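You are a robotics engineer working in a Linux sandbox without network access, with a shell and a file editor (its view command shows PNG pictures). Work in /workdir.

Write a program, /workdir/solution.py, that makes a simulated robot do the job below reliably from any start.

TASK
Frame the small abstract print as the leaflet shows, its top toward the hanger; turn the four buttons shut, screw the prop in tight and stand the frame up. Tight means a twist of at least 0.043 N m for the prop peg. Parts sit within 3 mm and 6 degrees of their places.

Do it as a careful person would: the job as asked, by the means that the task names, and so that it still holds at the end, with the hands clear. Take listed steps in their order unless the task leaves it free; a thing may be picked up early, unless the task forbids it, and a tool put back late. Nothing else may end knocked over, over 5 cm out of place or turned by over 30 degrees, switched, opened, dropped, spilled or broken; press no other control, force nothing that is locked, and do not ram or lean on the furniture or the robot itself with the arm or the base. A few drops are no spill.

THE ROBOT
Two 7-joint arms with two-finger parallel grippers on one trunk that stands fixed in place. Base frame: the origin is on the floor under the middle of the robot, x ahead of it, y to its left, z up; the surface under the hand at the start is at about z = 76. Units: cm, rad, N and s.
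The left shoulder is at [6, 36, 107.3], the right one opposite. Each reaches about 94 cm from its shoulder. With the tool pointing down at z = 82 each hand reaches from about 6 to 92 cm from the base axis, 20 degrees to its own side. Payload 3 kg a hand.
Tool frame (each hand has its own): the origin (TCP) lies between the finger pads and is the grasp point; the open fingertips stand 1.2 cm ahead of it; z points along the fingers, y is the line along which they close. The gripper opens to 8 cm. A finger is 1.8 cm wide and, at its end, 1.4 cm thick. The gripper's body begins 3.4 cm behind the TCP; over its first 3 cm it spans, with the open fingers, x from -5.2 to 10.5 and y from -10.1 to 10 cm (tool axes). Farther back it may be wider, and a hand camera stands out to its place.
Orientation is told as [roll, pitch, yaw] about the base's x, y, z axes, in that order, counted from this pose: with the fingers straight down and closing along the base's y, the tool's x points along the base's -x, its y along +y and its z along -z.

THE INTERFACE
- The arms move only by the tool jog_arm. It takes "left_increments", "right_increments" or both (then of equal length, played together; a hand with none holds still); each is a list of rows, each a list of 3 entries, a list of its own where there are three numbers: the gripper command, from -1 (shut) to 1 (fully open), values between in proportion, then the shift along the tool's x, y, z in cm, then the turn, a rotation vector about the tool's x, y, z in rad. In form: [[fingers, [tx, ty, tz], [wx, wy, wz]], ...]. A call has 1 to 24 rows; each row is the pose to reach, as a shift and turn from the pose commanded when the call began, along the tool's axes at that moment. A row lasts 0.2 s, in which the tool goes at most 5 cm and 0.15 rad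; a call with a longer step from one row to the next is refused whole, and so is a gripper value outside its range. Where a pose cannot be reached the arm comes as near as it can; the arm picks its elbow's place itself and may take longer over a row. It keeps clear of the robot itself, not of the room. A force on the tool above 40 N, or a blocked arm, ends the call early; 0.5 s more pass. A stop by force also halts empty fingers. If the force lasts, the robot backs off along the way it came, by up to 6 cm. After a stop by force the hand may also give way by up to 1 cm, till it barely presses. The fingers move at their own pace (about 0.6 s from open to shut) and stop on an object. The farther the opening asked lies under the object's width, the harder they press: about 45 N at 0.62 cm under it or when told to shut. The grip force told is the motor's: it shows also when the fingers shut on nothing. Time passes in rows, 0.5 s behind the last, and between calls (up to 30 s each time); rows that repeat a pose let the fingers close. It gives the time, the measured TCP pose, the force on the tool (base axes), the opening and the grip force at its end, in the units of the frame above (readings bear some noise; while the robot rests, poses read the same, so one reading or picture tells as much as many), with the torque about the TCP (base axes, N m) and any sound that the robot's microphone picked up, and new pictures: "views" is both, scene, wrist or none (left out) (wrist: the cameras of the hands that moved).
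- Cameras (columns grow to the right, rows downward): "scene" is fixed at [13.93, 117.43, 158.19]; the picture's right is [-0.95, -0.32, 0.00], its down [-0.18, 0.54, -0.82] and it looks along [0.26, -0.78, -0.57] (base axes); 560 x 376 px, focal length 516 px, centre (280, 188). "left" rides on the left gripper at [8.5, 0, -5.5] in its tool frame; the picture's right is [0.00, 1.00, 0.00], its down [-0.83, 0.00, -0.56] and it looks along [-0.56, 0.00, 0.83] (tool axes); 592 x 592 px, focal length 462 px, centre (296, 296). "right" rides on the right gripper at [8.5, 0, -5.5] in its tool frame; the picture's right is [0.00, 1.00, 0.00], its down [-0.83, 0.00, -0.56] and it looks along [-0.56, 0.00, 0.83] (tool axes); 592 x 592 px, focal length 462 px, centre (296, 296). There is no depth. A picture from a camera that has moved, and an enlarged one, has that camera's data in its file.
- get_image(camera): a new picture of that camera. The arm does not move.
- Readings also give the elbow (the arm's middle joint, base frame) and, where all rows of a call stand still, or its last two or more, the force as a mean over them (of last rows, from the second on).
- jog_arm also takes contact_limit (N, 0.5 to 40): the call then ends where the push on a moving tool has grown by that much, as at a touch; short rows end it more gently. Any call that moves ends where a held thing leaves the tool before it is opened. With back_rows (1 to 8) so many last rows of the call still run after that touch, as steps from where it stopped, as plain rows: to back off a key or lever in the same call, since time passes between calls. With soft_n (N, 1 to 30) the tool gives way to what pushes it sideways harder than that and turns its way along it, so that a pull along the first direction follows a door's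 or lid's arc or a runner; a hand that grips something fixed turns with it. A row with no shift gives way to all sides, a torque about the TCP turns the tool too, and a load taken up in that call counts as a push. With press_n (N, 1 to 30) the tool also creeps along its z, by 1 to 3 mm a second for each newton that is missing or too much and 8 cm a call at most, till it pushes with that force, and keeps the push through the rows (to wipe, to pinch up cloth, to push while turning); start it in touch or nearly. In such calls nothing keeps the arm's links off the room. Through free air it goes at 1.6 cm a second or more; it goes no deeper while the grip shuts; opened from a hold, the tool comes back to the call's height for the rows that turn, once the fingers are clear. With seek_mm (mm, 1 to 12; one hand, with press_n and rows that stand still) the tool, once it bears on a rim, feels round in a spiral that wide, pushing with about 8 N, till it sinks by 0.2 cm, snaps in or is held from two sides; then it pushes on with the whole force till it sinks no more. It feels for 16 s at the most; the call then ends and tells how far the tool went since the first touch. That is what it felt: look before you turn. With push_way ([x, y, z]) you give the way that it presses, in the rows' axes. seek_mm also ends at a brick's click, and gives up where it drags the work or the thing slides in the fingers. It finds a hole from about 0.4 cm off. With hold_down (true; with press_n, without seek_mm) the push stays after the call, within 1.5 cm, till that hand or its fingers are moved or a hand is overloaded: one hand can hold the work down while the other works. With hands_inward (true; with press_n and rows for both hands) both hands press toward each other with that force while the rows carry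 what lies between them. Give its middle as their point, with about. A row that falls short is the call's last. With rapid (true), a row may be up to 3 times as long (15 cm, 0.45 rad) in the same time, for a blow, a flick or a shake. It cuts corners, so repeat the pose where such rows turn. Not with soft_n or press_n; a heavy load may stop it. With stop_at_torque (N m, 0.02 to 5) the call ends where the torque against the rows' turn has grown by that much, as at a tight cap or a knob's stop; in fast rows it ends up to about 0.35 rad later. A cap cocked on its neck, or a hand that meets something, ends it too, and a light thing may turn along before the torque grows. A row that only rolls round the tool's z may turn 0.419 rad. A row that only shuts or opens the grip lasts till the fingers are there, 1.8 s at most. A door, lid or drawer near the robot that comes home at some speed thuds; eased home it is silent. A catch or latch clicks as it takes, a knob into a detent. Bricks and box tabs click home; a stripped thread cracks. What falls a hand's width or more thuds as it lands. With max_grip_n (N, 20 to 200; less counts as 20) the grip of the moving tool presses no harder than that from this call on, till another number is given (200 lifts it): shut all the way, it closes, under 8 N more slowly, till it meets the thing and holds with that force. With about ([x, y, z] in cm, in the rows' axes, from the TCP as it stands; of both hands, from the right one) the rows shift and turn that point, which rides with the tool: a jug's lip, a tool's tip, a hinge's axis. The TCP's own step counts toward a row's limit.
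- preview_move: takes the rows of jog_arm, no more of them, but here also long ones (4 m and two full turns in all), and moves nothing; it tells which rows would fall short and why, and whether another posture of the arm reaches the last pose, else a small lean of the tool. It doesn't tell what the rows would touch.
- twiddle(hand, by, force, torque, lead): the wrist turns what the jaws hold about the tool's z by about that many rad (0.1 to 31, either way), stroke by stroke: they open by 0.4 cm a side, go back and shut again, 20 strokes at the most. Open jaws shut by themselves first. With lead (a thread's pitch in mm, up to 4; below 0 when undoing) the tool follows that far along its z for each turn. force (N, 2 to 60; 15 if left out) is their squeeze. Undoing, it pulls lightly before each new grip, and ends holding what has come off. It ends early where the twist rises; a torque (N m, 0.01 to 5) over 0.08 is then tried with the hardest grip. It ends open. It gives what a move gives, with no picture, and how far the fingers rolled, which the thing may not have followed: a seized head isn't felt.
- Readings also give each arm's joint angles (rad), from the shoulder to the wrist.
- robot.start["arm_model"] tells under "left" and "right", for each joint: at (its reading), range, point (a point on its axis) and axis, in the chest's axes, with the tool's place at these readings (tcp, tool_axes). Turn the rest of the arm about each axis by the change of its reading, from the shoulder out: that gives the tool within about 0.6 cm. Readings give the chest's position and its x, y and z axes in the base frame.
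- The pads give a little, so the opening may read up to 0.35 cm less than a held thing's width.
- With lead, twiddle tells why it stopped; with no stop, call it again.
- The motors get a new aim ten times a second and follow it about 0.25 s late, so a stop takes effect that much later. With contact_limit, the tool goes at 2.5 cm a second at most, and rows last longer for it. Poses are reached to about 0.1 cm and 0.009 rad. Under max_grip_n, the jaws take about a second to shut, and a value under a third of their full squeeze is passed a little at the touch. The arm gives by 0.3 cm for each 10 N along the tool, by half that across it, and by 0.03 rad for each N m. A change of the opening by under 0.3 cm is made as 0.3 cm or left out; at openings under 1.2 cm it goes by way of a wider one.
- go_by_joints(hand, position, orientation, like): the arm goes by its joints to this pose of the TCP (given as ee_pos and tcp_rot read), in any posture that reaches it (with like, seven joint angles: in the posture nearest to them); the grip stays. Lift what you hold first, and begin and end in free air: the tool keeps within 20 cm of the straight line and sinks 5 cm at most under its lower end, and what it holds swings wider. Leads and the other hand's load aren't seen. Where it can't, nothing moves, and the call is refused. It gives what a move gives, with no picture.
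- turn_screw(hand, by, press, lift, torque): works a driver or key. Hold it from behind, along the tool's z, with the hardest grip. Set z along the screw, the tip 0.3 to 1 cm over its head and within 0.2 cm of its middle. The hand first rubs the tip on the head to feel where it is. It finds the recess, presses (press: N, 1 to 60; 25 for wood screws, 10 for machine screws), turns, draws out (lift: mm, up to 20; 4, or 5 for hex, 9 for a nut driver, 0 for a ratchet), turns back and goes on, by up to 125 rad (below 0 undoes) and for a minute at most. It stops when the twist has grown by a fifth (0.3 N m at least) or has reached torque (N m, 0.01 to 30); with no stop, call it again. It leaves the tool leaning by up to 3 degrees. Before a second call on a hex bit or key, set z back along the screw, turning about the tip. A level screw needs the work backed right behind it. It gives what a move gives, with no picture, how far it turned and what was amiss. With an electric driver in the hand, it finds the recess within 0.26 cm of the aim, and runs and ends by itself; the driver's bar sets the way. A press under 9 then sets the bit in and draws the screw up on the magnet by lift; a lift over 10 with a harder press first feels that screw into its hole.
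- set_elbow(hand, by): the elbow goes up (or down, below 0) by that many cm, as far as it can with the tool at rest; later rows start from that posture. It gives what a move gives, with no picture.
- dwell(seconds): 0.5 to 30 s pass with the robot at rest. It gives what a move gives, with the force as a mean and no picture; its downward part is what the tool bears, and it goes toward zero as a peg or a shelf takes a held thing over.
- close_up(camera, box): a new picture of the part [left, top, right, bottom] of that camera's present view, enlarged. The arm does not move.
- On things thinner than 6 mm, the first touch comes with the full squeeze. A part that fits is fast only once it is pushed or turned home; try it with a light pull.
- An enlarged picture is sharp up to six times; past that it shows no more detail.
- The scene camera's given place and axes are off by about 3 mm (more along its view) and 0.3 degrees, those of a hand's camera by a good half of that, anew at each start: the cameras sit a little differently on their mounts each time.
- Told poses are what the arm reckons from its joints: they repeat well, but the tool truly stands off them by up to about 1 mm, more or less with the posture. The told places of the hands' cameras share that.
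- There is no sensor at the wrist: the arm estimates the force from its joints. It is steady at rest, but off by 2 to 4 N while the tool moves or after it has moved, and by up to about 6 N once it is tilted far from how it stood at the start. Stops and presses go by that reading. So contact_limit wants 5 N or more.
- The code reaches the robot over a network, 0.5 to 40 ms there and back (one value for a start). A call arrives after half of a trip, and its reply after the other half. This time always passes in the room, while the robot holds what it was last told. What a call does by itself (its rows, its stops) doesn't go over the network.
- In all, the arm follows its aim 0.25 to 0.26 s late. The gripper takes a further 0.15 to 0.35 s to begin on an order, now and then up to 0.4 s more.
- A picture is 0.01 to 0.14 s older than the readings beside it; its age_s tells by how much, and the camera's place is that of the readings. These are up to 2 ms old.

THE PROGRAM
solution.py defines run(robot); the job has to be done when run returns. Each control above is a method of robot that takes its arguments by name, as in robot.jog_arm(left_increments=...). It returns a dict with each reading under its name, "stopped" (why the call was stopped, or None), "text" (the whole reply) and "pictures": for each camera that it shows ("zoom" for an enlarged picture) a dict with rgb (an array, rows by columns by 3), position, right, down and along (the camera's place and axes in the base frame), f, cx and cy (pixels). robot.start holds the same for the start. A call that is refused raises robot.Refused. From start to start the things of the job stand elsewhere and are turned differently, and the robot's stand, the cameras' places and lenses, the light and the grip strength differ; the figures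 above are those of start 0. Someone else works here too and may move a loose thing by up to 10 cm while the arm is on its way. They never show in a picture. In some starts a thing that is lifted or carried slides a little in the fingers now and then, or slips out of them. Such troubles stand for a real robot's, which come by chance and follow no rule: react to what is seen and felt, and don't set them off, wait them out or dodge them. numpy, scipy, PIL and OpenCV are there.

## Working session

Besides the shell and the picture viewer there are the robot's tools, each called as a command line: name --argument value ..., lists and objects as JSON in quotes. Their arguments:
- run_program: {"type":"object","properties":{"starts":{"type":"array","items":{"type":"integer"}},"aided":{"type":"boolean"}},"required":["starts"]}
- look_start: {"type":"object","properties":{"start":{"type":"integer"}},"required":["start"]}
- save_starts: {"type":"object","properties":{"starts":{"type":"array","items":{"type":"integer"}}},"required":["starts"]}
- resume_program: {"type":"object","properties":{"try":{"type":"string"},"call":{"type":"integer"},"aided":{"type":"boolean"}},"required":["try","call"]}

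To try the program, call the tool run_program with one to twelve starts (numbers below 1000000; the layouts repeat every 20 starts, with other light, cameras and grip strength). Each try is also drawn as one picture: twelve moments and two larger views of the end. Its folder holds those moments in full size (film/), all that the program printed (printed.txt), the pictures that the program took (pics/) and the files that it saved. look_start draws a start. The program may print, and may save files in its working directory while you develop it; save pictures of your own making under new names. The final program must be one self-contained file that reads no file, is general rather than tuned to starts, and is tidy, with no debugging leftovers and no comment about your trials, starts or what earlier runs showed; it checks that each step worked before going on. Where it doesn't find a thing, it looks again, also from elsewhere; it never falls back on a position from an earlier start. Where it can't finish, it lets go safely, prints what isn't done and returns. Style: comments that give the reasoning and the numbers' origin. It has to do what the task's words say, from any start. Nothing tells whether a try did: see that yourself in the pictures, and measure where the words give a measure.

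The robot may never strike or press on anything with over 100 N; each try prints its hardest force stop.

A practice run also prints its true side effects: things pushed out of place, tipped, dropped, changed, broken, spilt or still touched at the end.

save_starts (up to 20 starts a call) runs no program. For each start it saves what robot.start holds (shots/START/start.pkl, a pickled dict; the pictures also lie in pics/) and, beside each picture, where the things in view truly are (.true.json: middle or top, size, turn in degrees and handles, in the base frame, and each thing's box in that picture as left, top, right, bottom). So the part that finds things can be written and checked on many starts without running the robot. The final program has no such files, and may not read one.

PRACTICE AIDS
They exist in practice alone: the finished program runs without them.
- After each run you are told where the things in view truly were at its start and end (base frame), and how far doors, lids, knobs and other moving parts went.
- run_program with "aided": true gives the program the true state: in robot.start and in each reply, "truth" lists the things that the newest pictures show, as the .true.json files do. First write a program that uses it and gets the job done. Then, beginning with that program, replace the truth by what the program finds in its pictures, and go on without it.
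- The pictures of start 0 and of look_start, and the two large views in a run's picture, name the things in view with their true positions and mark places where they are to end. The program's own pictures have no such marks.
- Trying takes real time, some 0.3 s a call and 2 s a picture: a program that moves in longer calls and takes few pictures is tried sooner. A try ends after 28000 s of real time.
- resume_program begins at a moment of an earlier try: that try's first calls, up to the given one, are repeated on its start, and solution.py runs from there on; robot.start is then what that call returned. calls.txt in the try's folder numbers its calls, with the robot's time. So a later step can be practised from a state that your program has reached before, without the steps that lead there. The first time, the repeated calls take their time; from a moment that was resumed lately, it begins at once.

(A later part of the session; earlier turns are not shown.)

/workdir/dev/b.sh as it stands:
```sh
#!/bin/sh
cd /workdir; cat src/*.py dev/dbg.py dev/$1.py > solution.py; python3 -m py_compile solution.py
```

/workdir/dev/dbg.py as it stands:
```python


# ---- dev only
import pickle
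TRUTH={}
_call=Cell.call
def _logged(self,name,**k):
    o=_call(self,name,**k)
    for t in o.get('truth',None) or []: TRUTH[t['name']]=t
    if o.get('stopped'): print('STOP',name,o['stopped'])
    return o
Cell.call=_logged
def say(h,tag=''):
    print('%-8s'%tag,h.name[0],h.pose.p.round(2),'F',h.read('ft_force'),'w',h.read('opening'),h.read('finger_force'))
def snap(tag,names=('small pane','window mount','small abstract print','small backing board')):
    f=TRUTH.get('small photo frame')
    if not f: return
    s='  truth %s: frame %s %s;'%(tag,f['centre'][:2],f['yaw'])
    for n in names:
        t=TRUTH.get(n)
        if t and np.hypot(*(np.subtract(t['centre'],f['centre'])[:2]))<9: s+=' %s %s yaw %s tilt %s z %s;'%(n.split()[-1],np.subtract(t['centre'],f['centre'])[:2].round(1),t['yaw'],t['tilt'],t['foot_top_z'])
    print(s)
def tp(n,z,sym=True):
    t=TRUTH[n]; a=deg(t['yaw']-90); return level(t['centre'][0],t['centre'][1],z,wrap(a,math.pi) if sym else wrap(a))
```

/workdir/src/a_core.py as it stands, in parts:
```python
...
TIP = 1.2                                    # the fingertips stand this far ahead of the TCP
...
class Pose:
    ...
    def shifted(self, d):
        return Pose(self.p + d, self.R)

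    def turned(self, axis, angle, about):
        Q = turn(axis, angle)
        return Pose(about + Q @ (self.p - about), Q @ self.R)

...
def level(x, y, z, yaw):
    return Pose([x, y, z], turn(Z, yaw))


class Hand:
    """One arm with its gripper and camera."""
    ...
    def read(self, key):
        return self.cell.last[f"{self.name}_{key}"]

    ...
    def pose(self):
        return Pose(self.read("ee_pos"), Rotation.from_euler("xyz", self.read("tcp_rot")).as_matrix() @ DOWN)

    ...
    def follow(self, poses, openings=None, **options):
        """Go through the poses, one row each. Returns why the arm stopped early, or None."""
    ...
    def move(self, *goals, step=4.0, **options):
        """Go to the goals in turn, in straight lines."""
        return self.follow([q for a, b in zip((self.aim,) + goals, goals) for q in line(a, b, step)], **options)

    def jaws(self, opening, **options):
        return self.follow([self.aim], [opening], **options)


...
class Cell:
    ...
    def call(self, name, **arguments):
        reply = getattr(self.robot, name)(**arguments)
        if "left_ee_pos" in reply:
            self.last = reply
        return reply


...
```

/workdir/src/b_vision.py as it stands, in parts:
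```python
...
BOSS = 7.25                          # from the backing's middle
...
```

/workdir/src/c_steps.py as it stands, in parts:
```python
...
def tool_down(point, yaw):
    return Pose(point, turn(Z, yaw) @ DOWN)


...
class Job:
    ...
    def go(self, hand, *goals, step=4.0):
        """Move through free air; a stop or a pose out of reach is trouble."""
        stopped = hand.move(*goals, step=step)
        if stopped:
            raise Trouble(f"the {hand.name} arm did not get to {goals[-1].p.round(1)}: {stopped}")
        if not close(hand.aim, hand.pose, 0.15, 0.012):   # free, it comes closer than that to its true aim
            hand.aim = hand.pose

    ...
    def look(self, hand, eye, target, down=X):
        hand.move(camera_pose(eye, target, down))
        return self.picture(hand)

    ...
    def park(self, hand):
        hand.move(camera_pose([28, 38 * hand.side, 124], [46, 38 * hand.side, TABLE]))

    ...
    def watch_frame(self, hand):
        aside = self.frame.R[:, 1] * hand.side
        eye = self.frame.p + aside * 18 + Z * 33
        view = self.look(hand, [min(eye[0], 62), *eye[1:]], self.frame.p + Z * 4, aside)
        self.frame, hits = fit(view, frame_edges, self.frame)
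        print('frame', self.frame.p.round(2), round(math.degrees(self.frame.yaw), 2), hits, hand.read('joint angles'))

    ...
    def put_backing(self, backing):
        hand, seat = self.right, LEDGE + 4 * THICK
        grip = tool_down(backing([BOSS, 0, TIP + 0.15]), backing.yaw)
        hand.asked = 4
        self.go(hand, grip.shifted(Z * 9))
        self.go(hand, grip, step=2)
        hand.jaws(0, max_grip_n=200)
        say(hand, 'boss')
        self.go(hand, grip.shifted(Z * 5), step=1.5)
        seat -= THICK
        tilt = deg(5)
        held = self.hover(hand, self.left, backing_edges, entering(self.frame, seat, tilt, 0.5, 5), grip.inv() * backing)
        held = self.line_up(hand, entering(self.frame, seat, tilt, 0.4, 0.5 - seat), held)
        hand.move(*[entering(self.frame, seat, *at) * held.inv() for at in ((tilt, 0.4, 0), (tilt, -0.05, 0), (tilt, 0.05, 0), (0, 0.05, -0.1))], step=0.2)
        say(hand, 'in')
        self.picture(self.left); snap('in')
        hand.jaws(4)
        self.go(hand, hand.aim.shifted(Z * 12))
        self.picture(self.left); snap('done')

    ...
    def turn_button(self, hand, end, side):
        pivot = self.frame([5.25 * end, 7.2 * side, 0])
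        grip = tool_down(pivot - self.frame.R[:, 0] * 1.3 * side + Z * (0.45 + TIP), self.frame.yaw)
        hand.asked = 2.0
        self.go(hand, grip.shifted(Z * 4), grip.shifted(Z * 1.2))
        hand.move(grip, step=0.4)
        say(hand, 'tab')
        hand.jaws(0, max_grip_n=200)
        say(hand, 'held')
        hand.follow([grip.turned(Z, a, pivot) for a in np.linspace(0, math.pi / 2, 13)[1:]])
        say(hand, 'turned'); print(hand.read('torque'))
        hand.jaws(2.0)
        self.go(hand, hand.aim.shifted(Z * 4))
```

resume_program --try "022_start5" --call 108 --aided true

```text
start 5: the program ran to its end; ended at 278 s after 62 calls; force stops 0; side effects: none; picture: runs/023_start5/film.png
truly, at the start (base frame, cm): small photo frame middle [53.0, 20.0, 77.1], turned 90.0 degrees; small pane middle [46.0, 53.1, 78.7], turned -92.0 degrees; window mount middle [45.5, 37.1, 78.7], turned -92.0 degrees; small abstract print middle [46.3, 2.5, 78.7], turned -88.0 degrees; small backing board middle [47.0, -13.5, 79.2], turned 92.0 degrees; prop peg middle [59.3, -5.1, 80.7], turned -87.0 degrees; upper right turn button middle [46.5, 27.2, 78.6], turned to 0.0 degrees (shut 0.0, open 180.0); print board middle [49.1, -5.4, 77.6], turned -88.0 degrees; lower right turn button middle [57.0, 27.2, 78.6], turned to 0.0 degrees (shut 0.0, open 180.0); upper left turn button middle [48.5, 12.8, 78.6], turned to 0.0 degrees (shut 0.0, open 180.0); pane board middle [45.8, 45.1, 77.3], turned -92.0 degrees; lower left turn button middle [59.0, 12.8, 78.6], turned to 0.0 degrees (shut 0.0, open 180.0); checked cloth middle [69.9, -18.2, 76.6], its own corners [[76.4, -22.8, 76.5], [78.1, -25.6, 76.3], [78.7, -25.0, 76.1], [70.2, -17.1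, 77.0]], 26% lying open; spray bottle trigger middle [62.4, 63.6, 98.5], turned to -0.0 degrees (shut 0.0, open 20.0); left table drawer middle [54.7, 34.0, 67.1], slid to 0.0 (shut 0.0, open 34.0); spray bottle middle [63.0, 60.0, 89.5], turned -80.0 degrees
truly, at the end (base frame, cm): small photo frame middle [48.0, 18.5, 77.1], turned 100.0 degrees; small backing board middle [48.0, 18.6, 78.5], turned 100.0 degrees; prop peg middle [59.3, -5.2, 80.7], turned -87.0 degrees; lower right turn button middle [51.7, 25.5, 78.6], turned to 79.4 degrees (shut 0.0, open 180.0); upper right turn button middle [41.5, 23.7, 78.6], turned to 88.6 degrees (shut 0.0, open 180.0); pane board middle [45.8, 45.1, 77.3], turned -92.0 degrees; lower left turn button middle [54.5, 13.2, 78.6], turned to 57.5 degrees (shut 0.0, open 180.0); upper left turn button middle [44.3, 11.4, 78.6], turned to 47.1 degrees (shut 0.0, open 180.0); spray bottle trigger middle [62.4, 63.6, 98.5], turned to -0.0 degrees (shut 0.0, open 20.0); spray bottle middle [63.0, 60.0, 89.5], turned -80.0 degrees; left table drawer middle [54.7, 34.0, 67.1], slid to 0.0 (shut 0.0, open 34.0); dry-wipe marker middle [67.6, 49.6, 76.9], turned -108.0 degrees; marker cap middle [72.5, 48.0, 76.9], turned -108.0 degrees; tumbler middle [78.0, 51.0, 80.6], turned -90.0 degrees; framing leaflet middle [85.0, 26.8, 88.4], turned -90.0 degrees
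truly, parts that move: upper right turn button turns from 0 (shut) to 180 (open) degrees: 0 at the start, 0 to 88.6 on the way, 88.6 at the end; lower right turn button turns from 0 (shut) to 180 (open) degrees: 0 at the start, 0 to 79.4 on the way, 79.4 at the end; upper left turn button turns from 0 (shut) to 180 (open) degrees: 0 at the start, 0 to 47.1 on the way, 47.1 at the end; lower left turn button turns from 0 (shut) to 180 (open) degrees: 0 at the start, 0 to 57.5 on the way, 57.5 at the end; spray bottle trigger turns from 0 (shut) to 20 (open) degrees: -0 at the start, -0 to -0 on the way, -0 at the end; left table drawer slides from 0 (shut) to 340 (open) mm: 0 at the start, 0 to 0 on the way, 0 at the end; right table drawer slides from 0 (shut) to 340 (open) mm: 0 at the start, 0 to 0 on the way, 0 at the end
; print [-0.1 -0.1] yaw -90.0 tilt 180 z [77.6, 77.9];
boss     r [ 54.34 -13.16  80.19] F [1.5, 1.1, 3.6] w 1.96 33.2
in hand [-0.151 -0.049  0.002] [-0.61  0.08  1.06] [0.  1.  1.  0.5] [0.827, 0.794, 0.035, 1.482, 0.042, 0.798, 0.824]
   miss [ 0.056 -0.062 -0.105] [ 0.12 -0.42  0.04]
   miss [ 0.036 -0.073 -0.114] [ 0.12 -0.42  0.04]
   miss [ 0.016 -0.065 -0.145] [ 0.12 -0.42  0.04]
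in       r [53.6  19.15 79.46] F [0.4, -1.0, 2.9] w 1.96 32.8
  truth in: frame [46.3, 19.2] 90.0; pane [-0.1  0. ] yaw -90.0 tilt 0 z [77.0, 77.3]; mount [-0.2  0. ] yaw -90.0 tilt 0 z [77.3, 77.6]; print [-0.1  0. ] yaw -90.0 tilt 180 z [77.5, 77.8]; board [0. 0.] yaw 90.0 tilt 0 z [77.8, 79.2];
  truth done: frame [46.3, 18.8] 89.0; pane [-0.1  0.4] yaw -90.0 tilt 0 z [77.0, 77.3]; mount [-0.2  0.4] yaw -90.0 tilt 0 z [77.3, 77.6]; print [-0.1  0. ] yaw -92.0 tilt 180 z [77.5, 77.8]; board [ 0.  -0.1] yaw 88.0 tilt 0 z [77.8, 79.1];
frame [46.27 18.93 78.2 ] -1.41 [1.  1.  1.  0.8] [1.096, -0.698, -1.466, 2.531, 0.466, 1.091, 1.063]
tab      l [50.4  26.01 79.82] F [0.1, 0.1, 1.4] w 2.01 0.0
held     l [50.39 26.03 79.83] F [0.0, 0.7, 2.4] w 0.25 32.9
turned   l [51.65 24.81 79.89] F [0.8, 2.1, 0.6] w 0.25 32.7
[-0.22, 0.05, -0.08]
frame [47.53 18.32 78.2 ] 6.4 [1.  1.  1.  0.9] [1.67, 0.068, -2.091, 2.44, 1.007, 1.569, 0.623]
tab      l [40.22 24.72 79.88] F [-0.3, 0.7, 1.4] w 2.03 0.1
held     l [40.23 24.72 79.89] F [-0.2, 0.4, 1.8] w 0.23 32.6
turned   l [41.65 23.6  79.93] F [-0.4, 1.8, 1.0] w 0.21 33.2
[0.0, 0.03, 0.02]
frame [47.95 18.38 78.2 ] 7.62 [1.  1.  1.  0.9] [1.984, 0.175, -2.412, 2.553, 1.138, 1.532, 0.637]
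tab      l [45.03 10.74 79.91] F [-0.3, -1.5, 1.3] w 1.99 0.0
held     l [44.95 10.68 79.88] F [-0.4, -1.9, 1.3] w 0.25 32.9
turned   l [44.46 11.71 79.98] F [-0.9, -0.8, 0.9] w 0.25 33.1
[0.09, -0.37, -0.01]
frame [47.92 18.59 78.2 ] 8.81 [1.  1.  1.  0.8] [1.037, -1.089, -1.457, 2.684, 0.094, 0.812, 1.431]
tab      l [55.49 12.53 79.94] F [-1.1, -1.0, 0.1] w 2.03 0.1
held     l [55.48 12.54 79.94] F [-1.6, -0.7, 0.6] w 0.21 33.1
turned   l [54.7  13.68 79.97] F [-0.9, 0.3, -2.7] w 0.21 33.2
[0.05, -0.23, -0.08]
frame [47.93 18.65 78.2 ] 9.62 [1. 1. 1. 1.] [1.033, -1.133, -1.471, 2.691, 0.028, 0.806, 1.485]
  truth buttons: frame [48.0, 18.5] 100.0; pane [-1.8  0.7] yaw -90.0 tilt 0 z [77.0, 77.3]; mount [-1.9  0.7] yaw -90.0 tilt 0 z [77.3, 77.6]; print [-0.1  0.1] yaw -80.0 tilt 180 z [77.5, 77.8]; board [0.  0.1] yaw 100.0 tilt 0 z [77.8, 79.1];
```

```bash
cd /workdir; cat >> dev/dbg.py <<'E'
_follow=Hand.follow
def _fl(self,poses,*a,**k):
    r=_follow(self,poses,*a,**k)
    if r=='out of reach':
        t=self.cell.last['text']; print('SHORT',self.name,poses[-1].p.round(1),self.pose.p.round(1),self.read('joint angles'),self.read('elbow'),[l for l in t.split('\n') if ':' not in l[:22] or l.startswith('note')][:3])
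    return r
Hand.follow=_fl
E
python3 - <<'E'
s=open('src/c_steps.py').read()
s=s.replace("backing([BOSS, 0, TIP + 0.15])","backing([BOSS, 0, TIP + 0.25])")
s=s.replace("""        hand.follow([grip.turned(Z, a, pivot) for a in np.linspace(0, math.pi / 2, 13)[1:]])
""","""        hand.follow([grip.turned(Z, a, pivot).shifted(-Z * 0.2) for a in np.linspace(0, math.pi / 2, 13)])
""").replace("""        hand.jaws(2.0)
        self.go(hand, hand.aim.shifted(Z * 4))
""","""        hand.follow([hand.aim.shifted(Z * 0.2)] * 2, [0, 2.0])
        self.go(hand, hand.aim.shifted(Z * 4), grip.shifted(Z * 6 + Y * 10 * side))
""").replace("(0.45 + TIP)","(0.55 + TIP)")
open('src/c_steps.py','w').write(s)
E
grep -n get_image runs/023_start5/calls.txt | tail -9
cat > dev/d6.py <<'E'
def run(robot):
    j=Job(robot); L,R=j.left,j.right
    j.frame=level(46.3,18.9,78.2,0)
    for h,w in ((R,L),(L,R)):
        j.park(h); j.watch_frame(w)
        for e in (1,-1):
            j.turn_button(h,e,h.side)
            j.watch_frame(w)
        j.park(w)
    j.park(L)
    peg=np.array([59.3,-5.1,84.9])
    j.look(R,peg+[-10,-14,14],peg-Z*3,-Y)
    g=tool_down(peg-Z*1.0,0); R.asked=4
    j.go(R,g.shifted(Z*6)); j.go(R,g,step=1); R.jaws(0,max_grip_n=200); say(R,'peg')
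    R.move(g.shifted(Z*1),step=0.3); say(R,'up1'); R.move(g.shifted(Z*6),step=1); say(R,'up')
    j.watch_frame(L)
    boss=j.frame([BOSS,0,0.95])
    j.go(R,tool_down(boss+Z*(7.3+1.5),0))
    j.look(L,boss+[-8,20,14],boss+Z*2,Y)
    j.cell.call('close_up',camera='left',box=[216,216,376,376])
E
sh dev/b.sh d6
```

```text
121:121 202.0 s get_image
127:127 210.1 s get_image
132:132 218.1 s get_image
135:135 220.5 s get_image
138:138 225.2 s get_image
146:146 238.5 s get_image
154:154 251.8 s get_image
162:162 264.5 s get_image
170:170 277.8 s get_image
```

```bash
cd /workdir && ls && ls src dev && wc -l src/*.py dev/*.py && cat src/a_core.py
```

```text
__pycache__
all_truth.txt
dev
pics
runs
shots
solution.py
src
start0
dev:
b.sh
base.py
d1.py
d2.py
d3.py
d4.py
d5.py
d6.py
data.py
dbg.py
e1.py
e2.py
e3.py
e4.py
e5.py
kin.py
last.sh
lay.png
layouts.pkl
m.png
meas.py
mont.py
v1.py

src:
a_core.py
b_vision.py
c_steps.py
  143 src/a_core.py
  187 src/b_vision.py
  238 src/c_steps.py
   91 dev/base.py
   34 dev/d1.py
   29 dev/d2.py
   21 dev/d3.py
   27 dev/d4.py
   73 dev/d5.py
   20 dev/d6.py
    9 dev/data.py
   31 dev/dbg.py
   21 dev/e1.py
   40 dev/e2.py
   26 dev/e3.py
   30 dev/e4.py
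   40 dev/e5.py
   39 dev/kin.py
   31 dev/meas.py
   15 dev/mont.py
   13 dev/v1.py
 1158 total
import math

import cv2
import numpy as np
from scipy.optimize import least_squares
from scipy.spatial.transform import Rotation

# Lengths are in cm and angles in rad, in the base frame unless said otherwise.
X, Y, Z = np.eye(3)
deg = math.radians
DOWN = np.diag([-1.0, 1.0, -1.0])            # tool axes at roll = pitch = yaw = 0
CAMERA_AT = np.array([8.5, 0.0, -5.5])       # hand camera in the tool frame
CAMERA_AXES = np.array([[0, 1, 0], [-0.8274, 0, -0.5616], [-0.5616, 0, 0.8274]]).T
TIP = 1.2                                    # the fingertips stand this far ahead of the TCP


class Trouble(Exception):
    """A step did not work; the message says which."""


def unit(v):
    return np.asarray(v, float) / np.linalg.norm(v)


def turn(axis, angle):
    return Rotation.from_rotvec(unit(axis) * angle).as_matrix()


def rotvec(R):
    return Rotation.from_matrix(R).as_rotvec()


def wrap(angle, period=2 * math.pi):
    return (angle + period / 2) % period - period / 2


class Pose:
    """A rigid placement: origin p, axes in the columns of R."""

    def __init__(self, p, R=np.eye(3)):
        self.p, self.R = np.array(p, float), np.array(R, float)

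    def __call__(self, points):
        return np.asarray(points, float) @ self.R.T + self.p

    def __mul__(self, other):
        return Pose(self(other.p), self.R @ other.R)

    def inv(self):
        return Pose(-self.R.T @ self.p, self.R.T)

    def shifted(self, d):
        return Pose(self.p + d, self.R)

    def turned(self, axis, angle, about):
        Q = turn(axis, angle)
        return Pose(about + Q @ (self.p - about), Q @ self.R)

    @property
    def yaw(self):
        return math.atan2(self.R[1, 0], self.R[0, 0])


def nudge(v):
    """The pose of a shift v[:3] and a rotation vector v[3:]."""
    return Pose(v[:3], Rotation.from_rotvec(v[3:]).as_matrix())


def level(x, y, z, yaw):
    return Pose([x, y, z], turn(Z, yaw))


class Hand:
    """One arm with its gripper and camera."""

    def __init__(self, cell, name):
        self.cell, self.name = cell, name
        self.side = 1 if name == "left" else -1
        self.aim, self.asked = self.pose, self.read("opening")   # what was last commanded
        self.mount_error = Pose([0, 0, 0])                       # true camera in the told camera's axes

    def read(self, key):
        return self.cell.last[f"{self.name}_{key}"]

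    @property
    def pose(self):
        return Pose(self.read("ee_pos"), Rotation.from_euler("xyz", self.read("tcp_rot")).as_matrix() @ DOWN)

    def rows(self, poses, openings):
        steps = [self.aim.inv() * pose for pose in poses]
        return [[float(np.clip(w / 4 - 1, -1, 1)), s.p.tolist(), rotvec(s.R).tolist()] for s, w in zip(steps, openings)]

    def follow(self, poses, openings=None, **options):
        """Go through the poses, one row each. Returns why the arm stopped early, or None."""
        openings = [self.asked] * len(poses) if openings is None else openings
        for i in range(0, len(poses), 24):
            rows = self.rows(poses[i:i + 24], openings[i:i + 24])
            stopped = self.cell.call("jog_arm", **{f"{self.name}_increments": rows}, **options)["stopped"]
            self.aim, self.asked = poses[i + len(rows) - 1], openings[i + len(rows) - 1]
            if stopped or not close(self.aim, self.pose, 0.6, 0.04):
                self.aim = self.pose
                return stopped or "out of reach"
        return None

    def move(self, *goals, step=4.0, **options):
        """Go to the goals in turn, in straight lines."""
        return self.follow([q for a, b in zip((self.aim,) + goals, goals) for q in line(a, b, step)], **options)

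    def jaws(self, opening, **options):
        return self.follow([self.aim], [opening], **options)


def close(a, b, shift, angle):
    return np.linalg.norm(a.p - b.p) < shift and np.linalg.norm(rotvec(a.R.T @ b.R)) < angle


def line(a, b, step):
    """Poses from a (left out) to b, in steps that a row allows (5 cm, 0.15 rad)."""
    w = rotvec(b.R @ a.R.T)
    n = max(1, math.ceil(np.linalg.norm(b.p - a.p) / step), math.ceil(np.linalg.norm(w) / 0.13))
    return [Pose(a.p + (b.p - a.p) * s, Rotation.from_rotvec(w * s).as_matrix() @ a.R) for s in np.arange(1, n + 1) / n]


class Cell:
    """The robot and its newest readings."""

    def __init__(self, robot):
        self.robot, self.last = robot, robot.start
        self.left, self.right = Hand(self, "left"), Hand(self, "right")

    def call(self, name, **arguments):
        reply = getattr(self.robot, name)(**arguments)
        if "left_ee_pos" in reply:
            self.last = reply
        return reply


def camera_pose(eye, target, down=X):
    """The tool pose that puts its camera at eye, looking at target, with the picture's down toward `down`."""
    along = unit(np.subtract(target, eye))
    down = unit(down - along * (down @ along))
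    R = np.array([np.cross(down, along), down, along]).T @ CAMERA_AXES.T
    return Pose(np.asarray(eye) - R @ CAMERA_AT, R)
```

```bash
cd /workdir && cat src/b_vision.py
```

```text
# ---------------------------------------------------------------- the parts
# Sizes were measured in close pictures. A part's x runs along its length toward the picture's
# bottom (away from the hanger), and its origin is the middle of its upper face as it lies.
TABLE = 76.0
FRAME = np.array([10.55, 8.0])       # half sizes
REBATE = np.array([9.0, 6.45])
PLATE = np.array([8.9, 6.35])        # pane, mount, print and backing alike: 1 mm of play a side
WINDOW = np.array([6.95, 4.62])
THICK = 0.3
BOSS = 7.25                          # from the backing's middle
FRAME_DEPTH = 2.2
ON_RAILS = TABLE + 2.6 + THICK       # upper face of a plate on its rails

# Everything that has to be found is bluer (or, the backing, redder) than what surrounds it, so
# edges are sought in blue minus red, which shadows hardly change.
COOL = np.array([-1.0, 0.0, 1.0])
YELLOW = np.array([0.0, 1.5, -1.5])
BRIGHT = np.ones(3) / 3 ** 0.5
ANY = np.zeros(3)


class View:
    """A hand camera's picture with the camera's place."""

    def __init__(self, picture, mount_error):
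        self.rgb = picture["rgb"].astype(np.float32)
        self.f, self.centre = picture["f"], np.array([picture["cx"], picture["cy"]])
        self.told = Pose(picture["position"], np.array([picture[k] for k in ("right", "down", "along")]).T)
        self.camera = self.told * mount_error

    def project(self, points, camera=None):
        q = (camera or self.camera).inv()(points)
        return self.centre + self.f * q[..., :2] / np.maximum(q[..., 2:], 1e-3)

    def sample(self, pixels):
        """Colours at the pixels; NaN outside the picture."""
        grid = (pixels - 0.5).astype(np.float32).reshape(-1, pixels.shape[-2], 2)
        colours = cv2.remap(self.rgb, grid, None, cv2.INTER_LINEAR, borderValue=[np.nan] * 3)
        return colours.reshape(pixels.shape[:-1] + (3,))


def sides(half):
    """For each side of a rectangle: its middle, its outward normal and half its run."""
    for axis in (0, 1):
        for sign in (1, -1):
            out = np.eye(3)[axis] * sign
            yield out * half[axis], out, np.eye(3)[1 - axis] * half[1 - axis]


def pieces(middle, out, run, tint):
    """An edge cut into pieces of about 2 cm, less 0.5 cm at each corner: (middle, half run, normal, tint)."""
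    length = np.linalg.norm(run) - 0.5
    n = max(2, round(length))
    return [(middle + unit(run) * length * (2 * i + 1 - n) / n, unit(run) * length / n, out, tint) for i in range(n)]


def outline(half, eye, tint, hole=False):
    """The edges of a plate that show against the background from eye: where a side face shows, its far edge."""
    edges = []
    for middle, out, run in sides(half):
        out = -out if hole else out
        face_shows = (eye - middle) @ out > 0
        lower = face_shows == (eye[2] > 0)
        edges += pieces(middle - Z * THICK * lower, out, run, tint)
    return edges


def pane_edges(eye):
    return outline(PLATE, eye, COOL)


def mount_edges(eye):
    return outline(PLATE, eye, ANY) + outline(WINDOW, eye, ANY, hole=True)


def board_edges(eye):
    return outline(PLATE, eye, ANY)


def backing_edges(eye):
    return [piece for side in sides(PLATE) for piece in pieces(*side, YELLOW)]


def frame_edges(eye):
    """The outer edge and the rebate's rim on the frame's back."""
    edges = []
    for middle, out, run in sides(FRAME):
        edges += pieces(middle, out, run, BRIGHT if (eye - middle) @ out > 0 else COOL)
    for middle, out, run in sides(REBATE):
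        if (eye - middle) @ out < 0:
            edges += pieces(middle, -out, run, BRIGHT)
    return edges


class Edges:
    """A part's edges as one view should show them, and the picture's answer across each piece."""

    STEP = 0.5   # px between samples across an edge

    def __init__(self, view, model, pose, reach):
        self.view = view
        middle, run, out, tint = map(np.array, zip(*model(pose.inv()(view.camera.p))))
        self.points, self.out = middle, out
        spots = view.project(pose(middle[:, None] + run[:, None] * np.linspace(-0.9, 0.9, 14)[:, None]))
        self.pixels = view.project(pose(middle))
        way = spots[:, -1] - spots[:, 0]
        normal = way[:, ::-1] * [1, -1] / np.linalg.norm(way, axis=1, keepdims=True)
        self.normal = normal * np.sign(np.sum(normal * (view.project(pose(middle + out * 0.1)) - self.pixels), 1))[:, None]
        self.offsets = np.arange(-reach, reach + 0.01, self.STEP)
        across = np.arange(-reach - 1, reach + 1.01, self.STEP)
        profile = view.sample(spots[:, :, None] + self.normal[:, None, None] * across[:, None]).mean(1)
        inside, outside = profile[:, :-4], profile[:, 4:]
        step = (inside - outside) / (profile.mean((1, 2), where=~np.isnan(profile))[:, None, None] + 20)
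        self.answer = np.nan_to_num(np.where(tint.any(1)[:, None], np.maximum(np.sum(step * tint[:, None], 2), 0), np.linalg.norm(step, axis=2)))

    def shift(self, pose, camera=None):
        """How far each piece has moved across itself, in px, with the part at this pose."""
        return np.sum((self.view.project(pose(self.points), camera) - self.pixels) * self.normal, 1)

    def peaks(self):
        """Where each piece's strongest answer lies, and a weight that is 0 if there is no clear edge."""
        rows, k = np.arange(len(self.answer)), np.argmax(self.answer[:, 1:-1], 1) + 1
        a, b, c = (self.answer[rows, k + i] for i in (-1, 0, 1))
        clear = (b >= a) & (b >= c) & (b > 0.025)    # grain gives about 0.01
        where = self.offsets[k] + self.STEP * (a - c) / np.minimum(2 * (a - 2 * b + c), -1e-9)
        return np.where(clear, where, 0), clear * np.minimum(b / 0.08, 1)


def in_plane(x, y, yaw):
    return nudge(np.array([x, y, 0, 0, 0, yaw]))


def sweep(view, model, pose, shift, angle):
    """The best pose on a grid of shifts and turns in the part's own plane."""
    scale = view.f / np.linalg.norm(view.camera.p - pose.p)
    edges = Edges(view, model, pose, math.ceil(scale * (shift + 10 * angle)) + 2)
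    slope = np.array([edges.shift(pose * in_plane(*d)) for d in np.eye(3) * 0.01]) / 0.01
    s, a = np.linspace(-shift, shift, 31), np.linspace(-angle, angle, 25)
    grid = np.stack(np.meshgrid(s, s, a), -1).reshape(-1, 3)
    index = np.clip(np.rint((grid @ slope - edges.offsets[0]) / edges.STEP).astype(int), 0, len(edges.offsets) - 1)
    # The root keeps one strong edge from outvoting several faint ones.
    score = np.sqrt(edges.answer)[np.arange(len(edges.answer)), index].sum(1)
    return pose * in_plane(*grid[np.argmax(score)])


FLAT = np.array([5, 5, 1e-3, 1e-5, 1e-5, 1])    # spreads for a part known to lie flat at its height
LOOSE = np.array([5, 5, 0.3, 0.005, 0.005, 1])  # the same, seen by a camera whose place is less sure


def fit(view, model, pose, shift=1.0, angle=deg(4), spread=FLAT):
    """Fit the model's edges to the picture, from within shift and angle of the pose.

    spread is how far the part may be off in each of its six freedoms. Returns the pose and, for
    each side, the share of its pieces that lie on an edge in the picture.
    """
    while shift > 0.25:
        pose = sweep(view, model, pose, shift, angle)
        shift, angle = shift / 3, angle / 3
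    v = np.zeros(6)
    for reach in (3, 2, 2):
        edges = Edges(view, model, pose * nudge(v * spread), reach)
        where, weight = edges.peaks()
        # A good piece is found to about 0.3 px.
        v = least_squares(lambda v: np.r_[(edges.shift(pose * nudge(v * spread)) - where) * weight / 0.3, v],
                          v, loss="soft_l1").x
    pose = pose * nudge(v * spread)
    hit = (weight > 0) & (np.abs(edges.shift(pose) - where) < 1)
    return pose, np.array([hit[edges.out @ out > 0.5].mean() for _, out, _ in sides(PLATE)])


def calibrate(views, frame):
    """How the camera sits on its mount, from views of the frame all round. Returns that and the frame's pose."""
    seen = [Edges(view, frame_edges, fit(view, frame_edges, frame, spread=LOOSE)[0], 2) for view in views]
    peaks = [edges.peaks() for edges in seen]

    def misfit(v):
        # The mount is told to about 2 mm and 0.2 degrees, each pose of the arm to about 0.3 mm.
        mount, pose = nudge(v[:6] * np.repeat([0.2, deg(0.2)], 3)), frame * in_plane(*v[6:9])
        parts = [v[:6], v[9:]]
        for edges, (where, weight), arm in zip(seen, peaks, v[9:].reshape(-1, 6) * np.repeat([0.03, deg(0.03)], 3)):
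            parts.append((edges.shift(pose, edges.view.told * mount * nudge(arm)) - where) * weight / 0.3)
        return np.concatenate(parts)

    v = least_squares(misfit, np.zeros(9 + 6 * len(views)), loss="soft_l1").x
    return nudge(v[:6] * np.repeat([0.2, deg(0.2)], 3)), frame * in_plane(*v[6:9])
```

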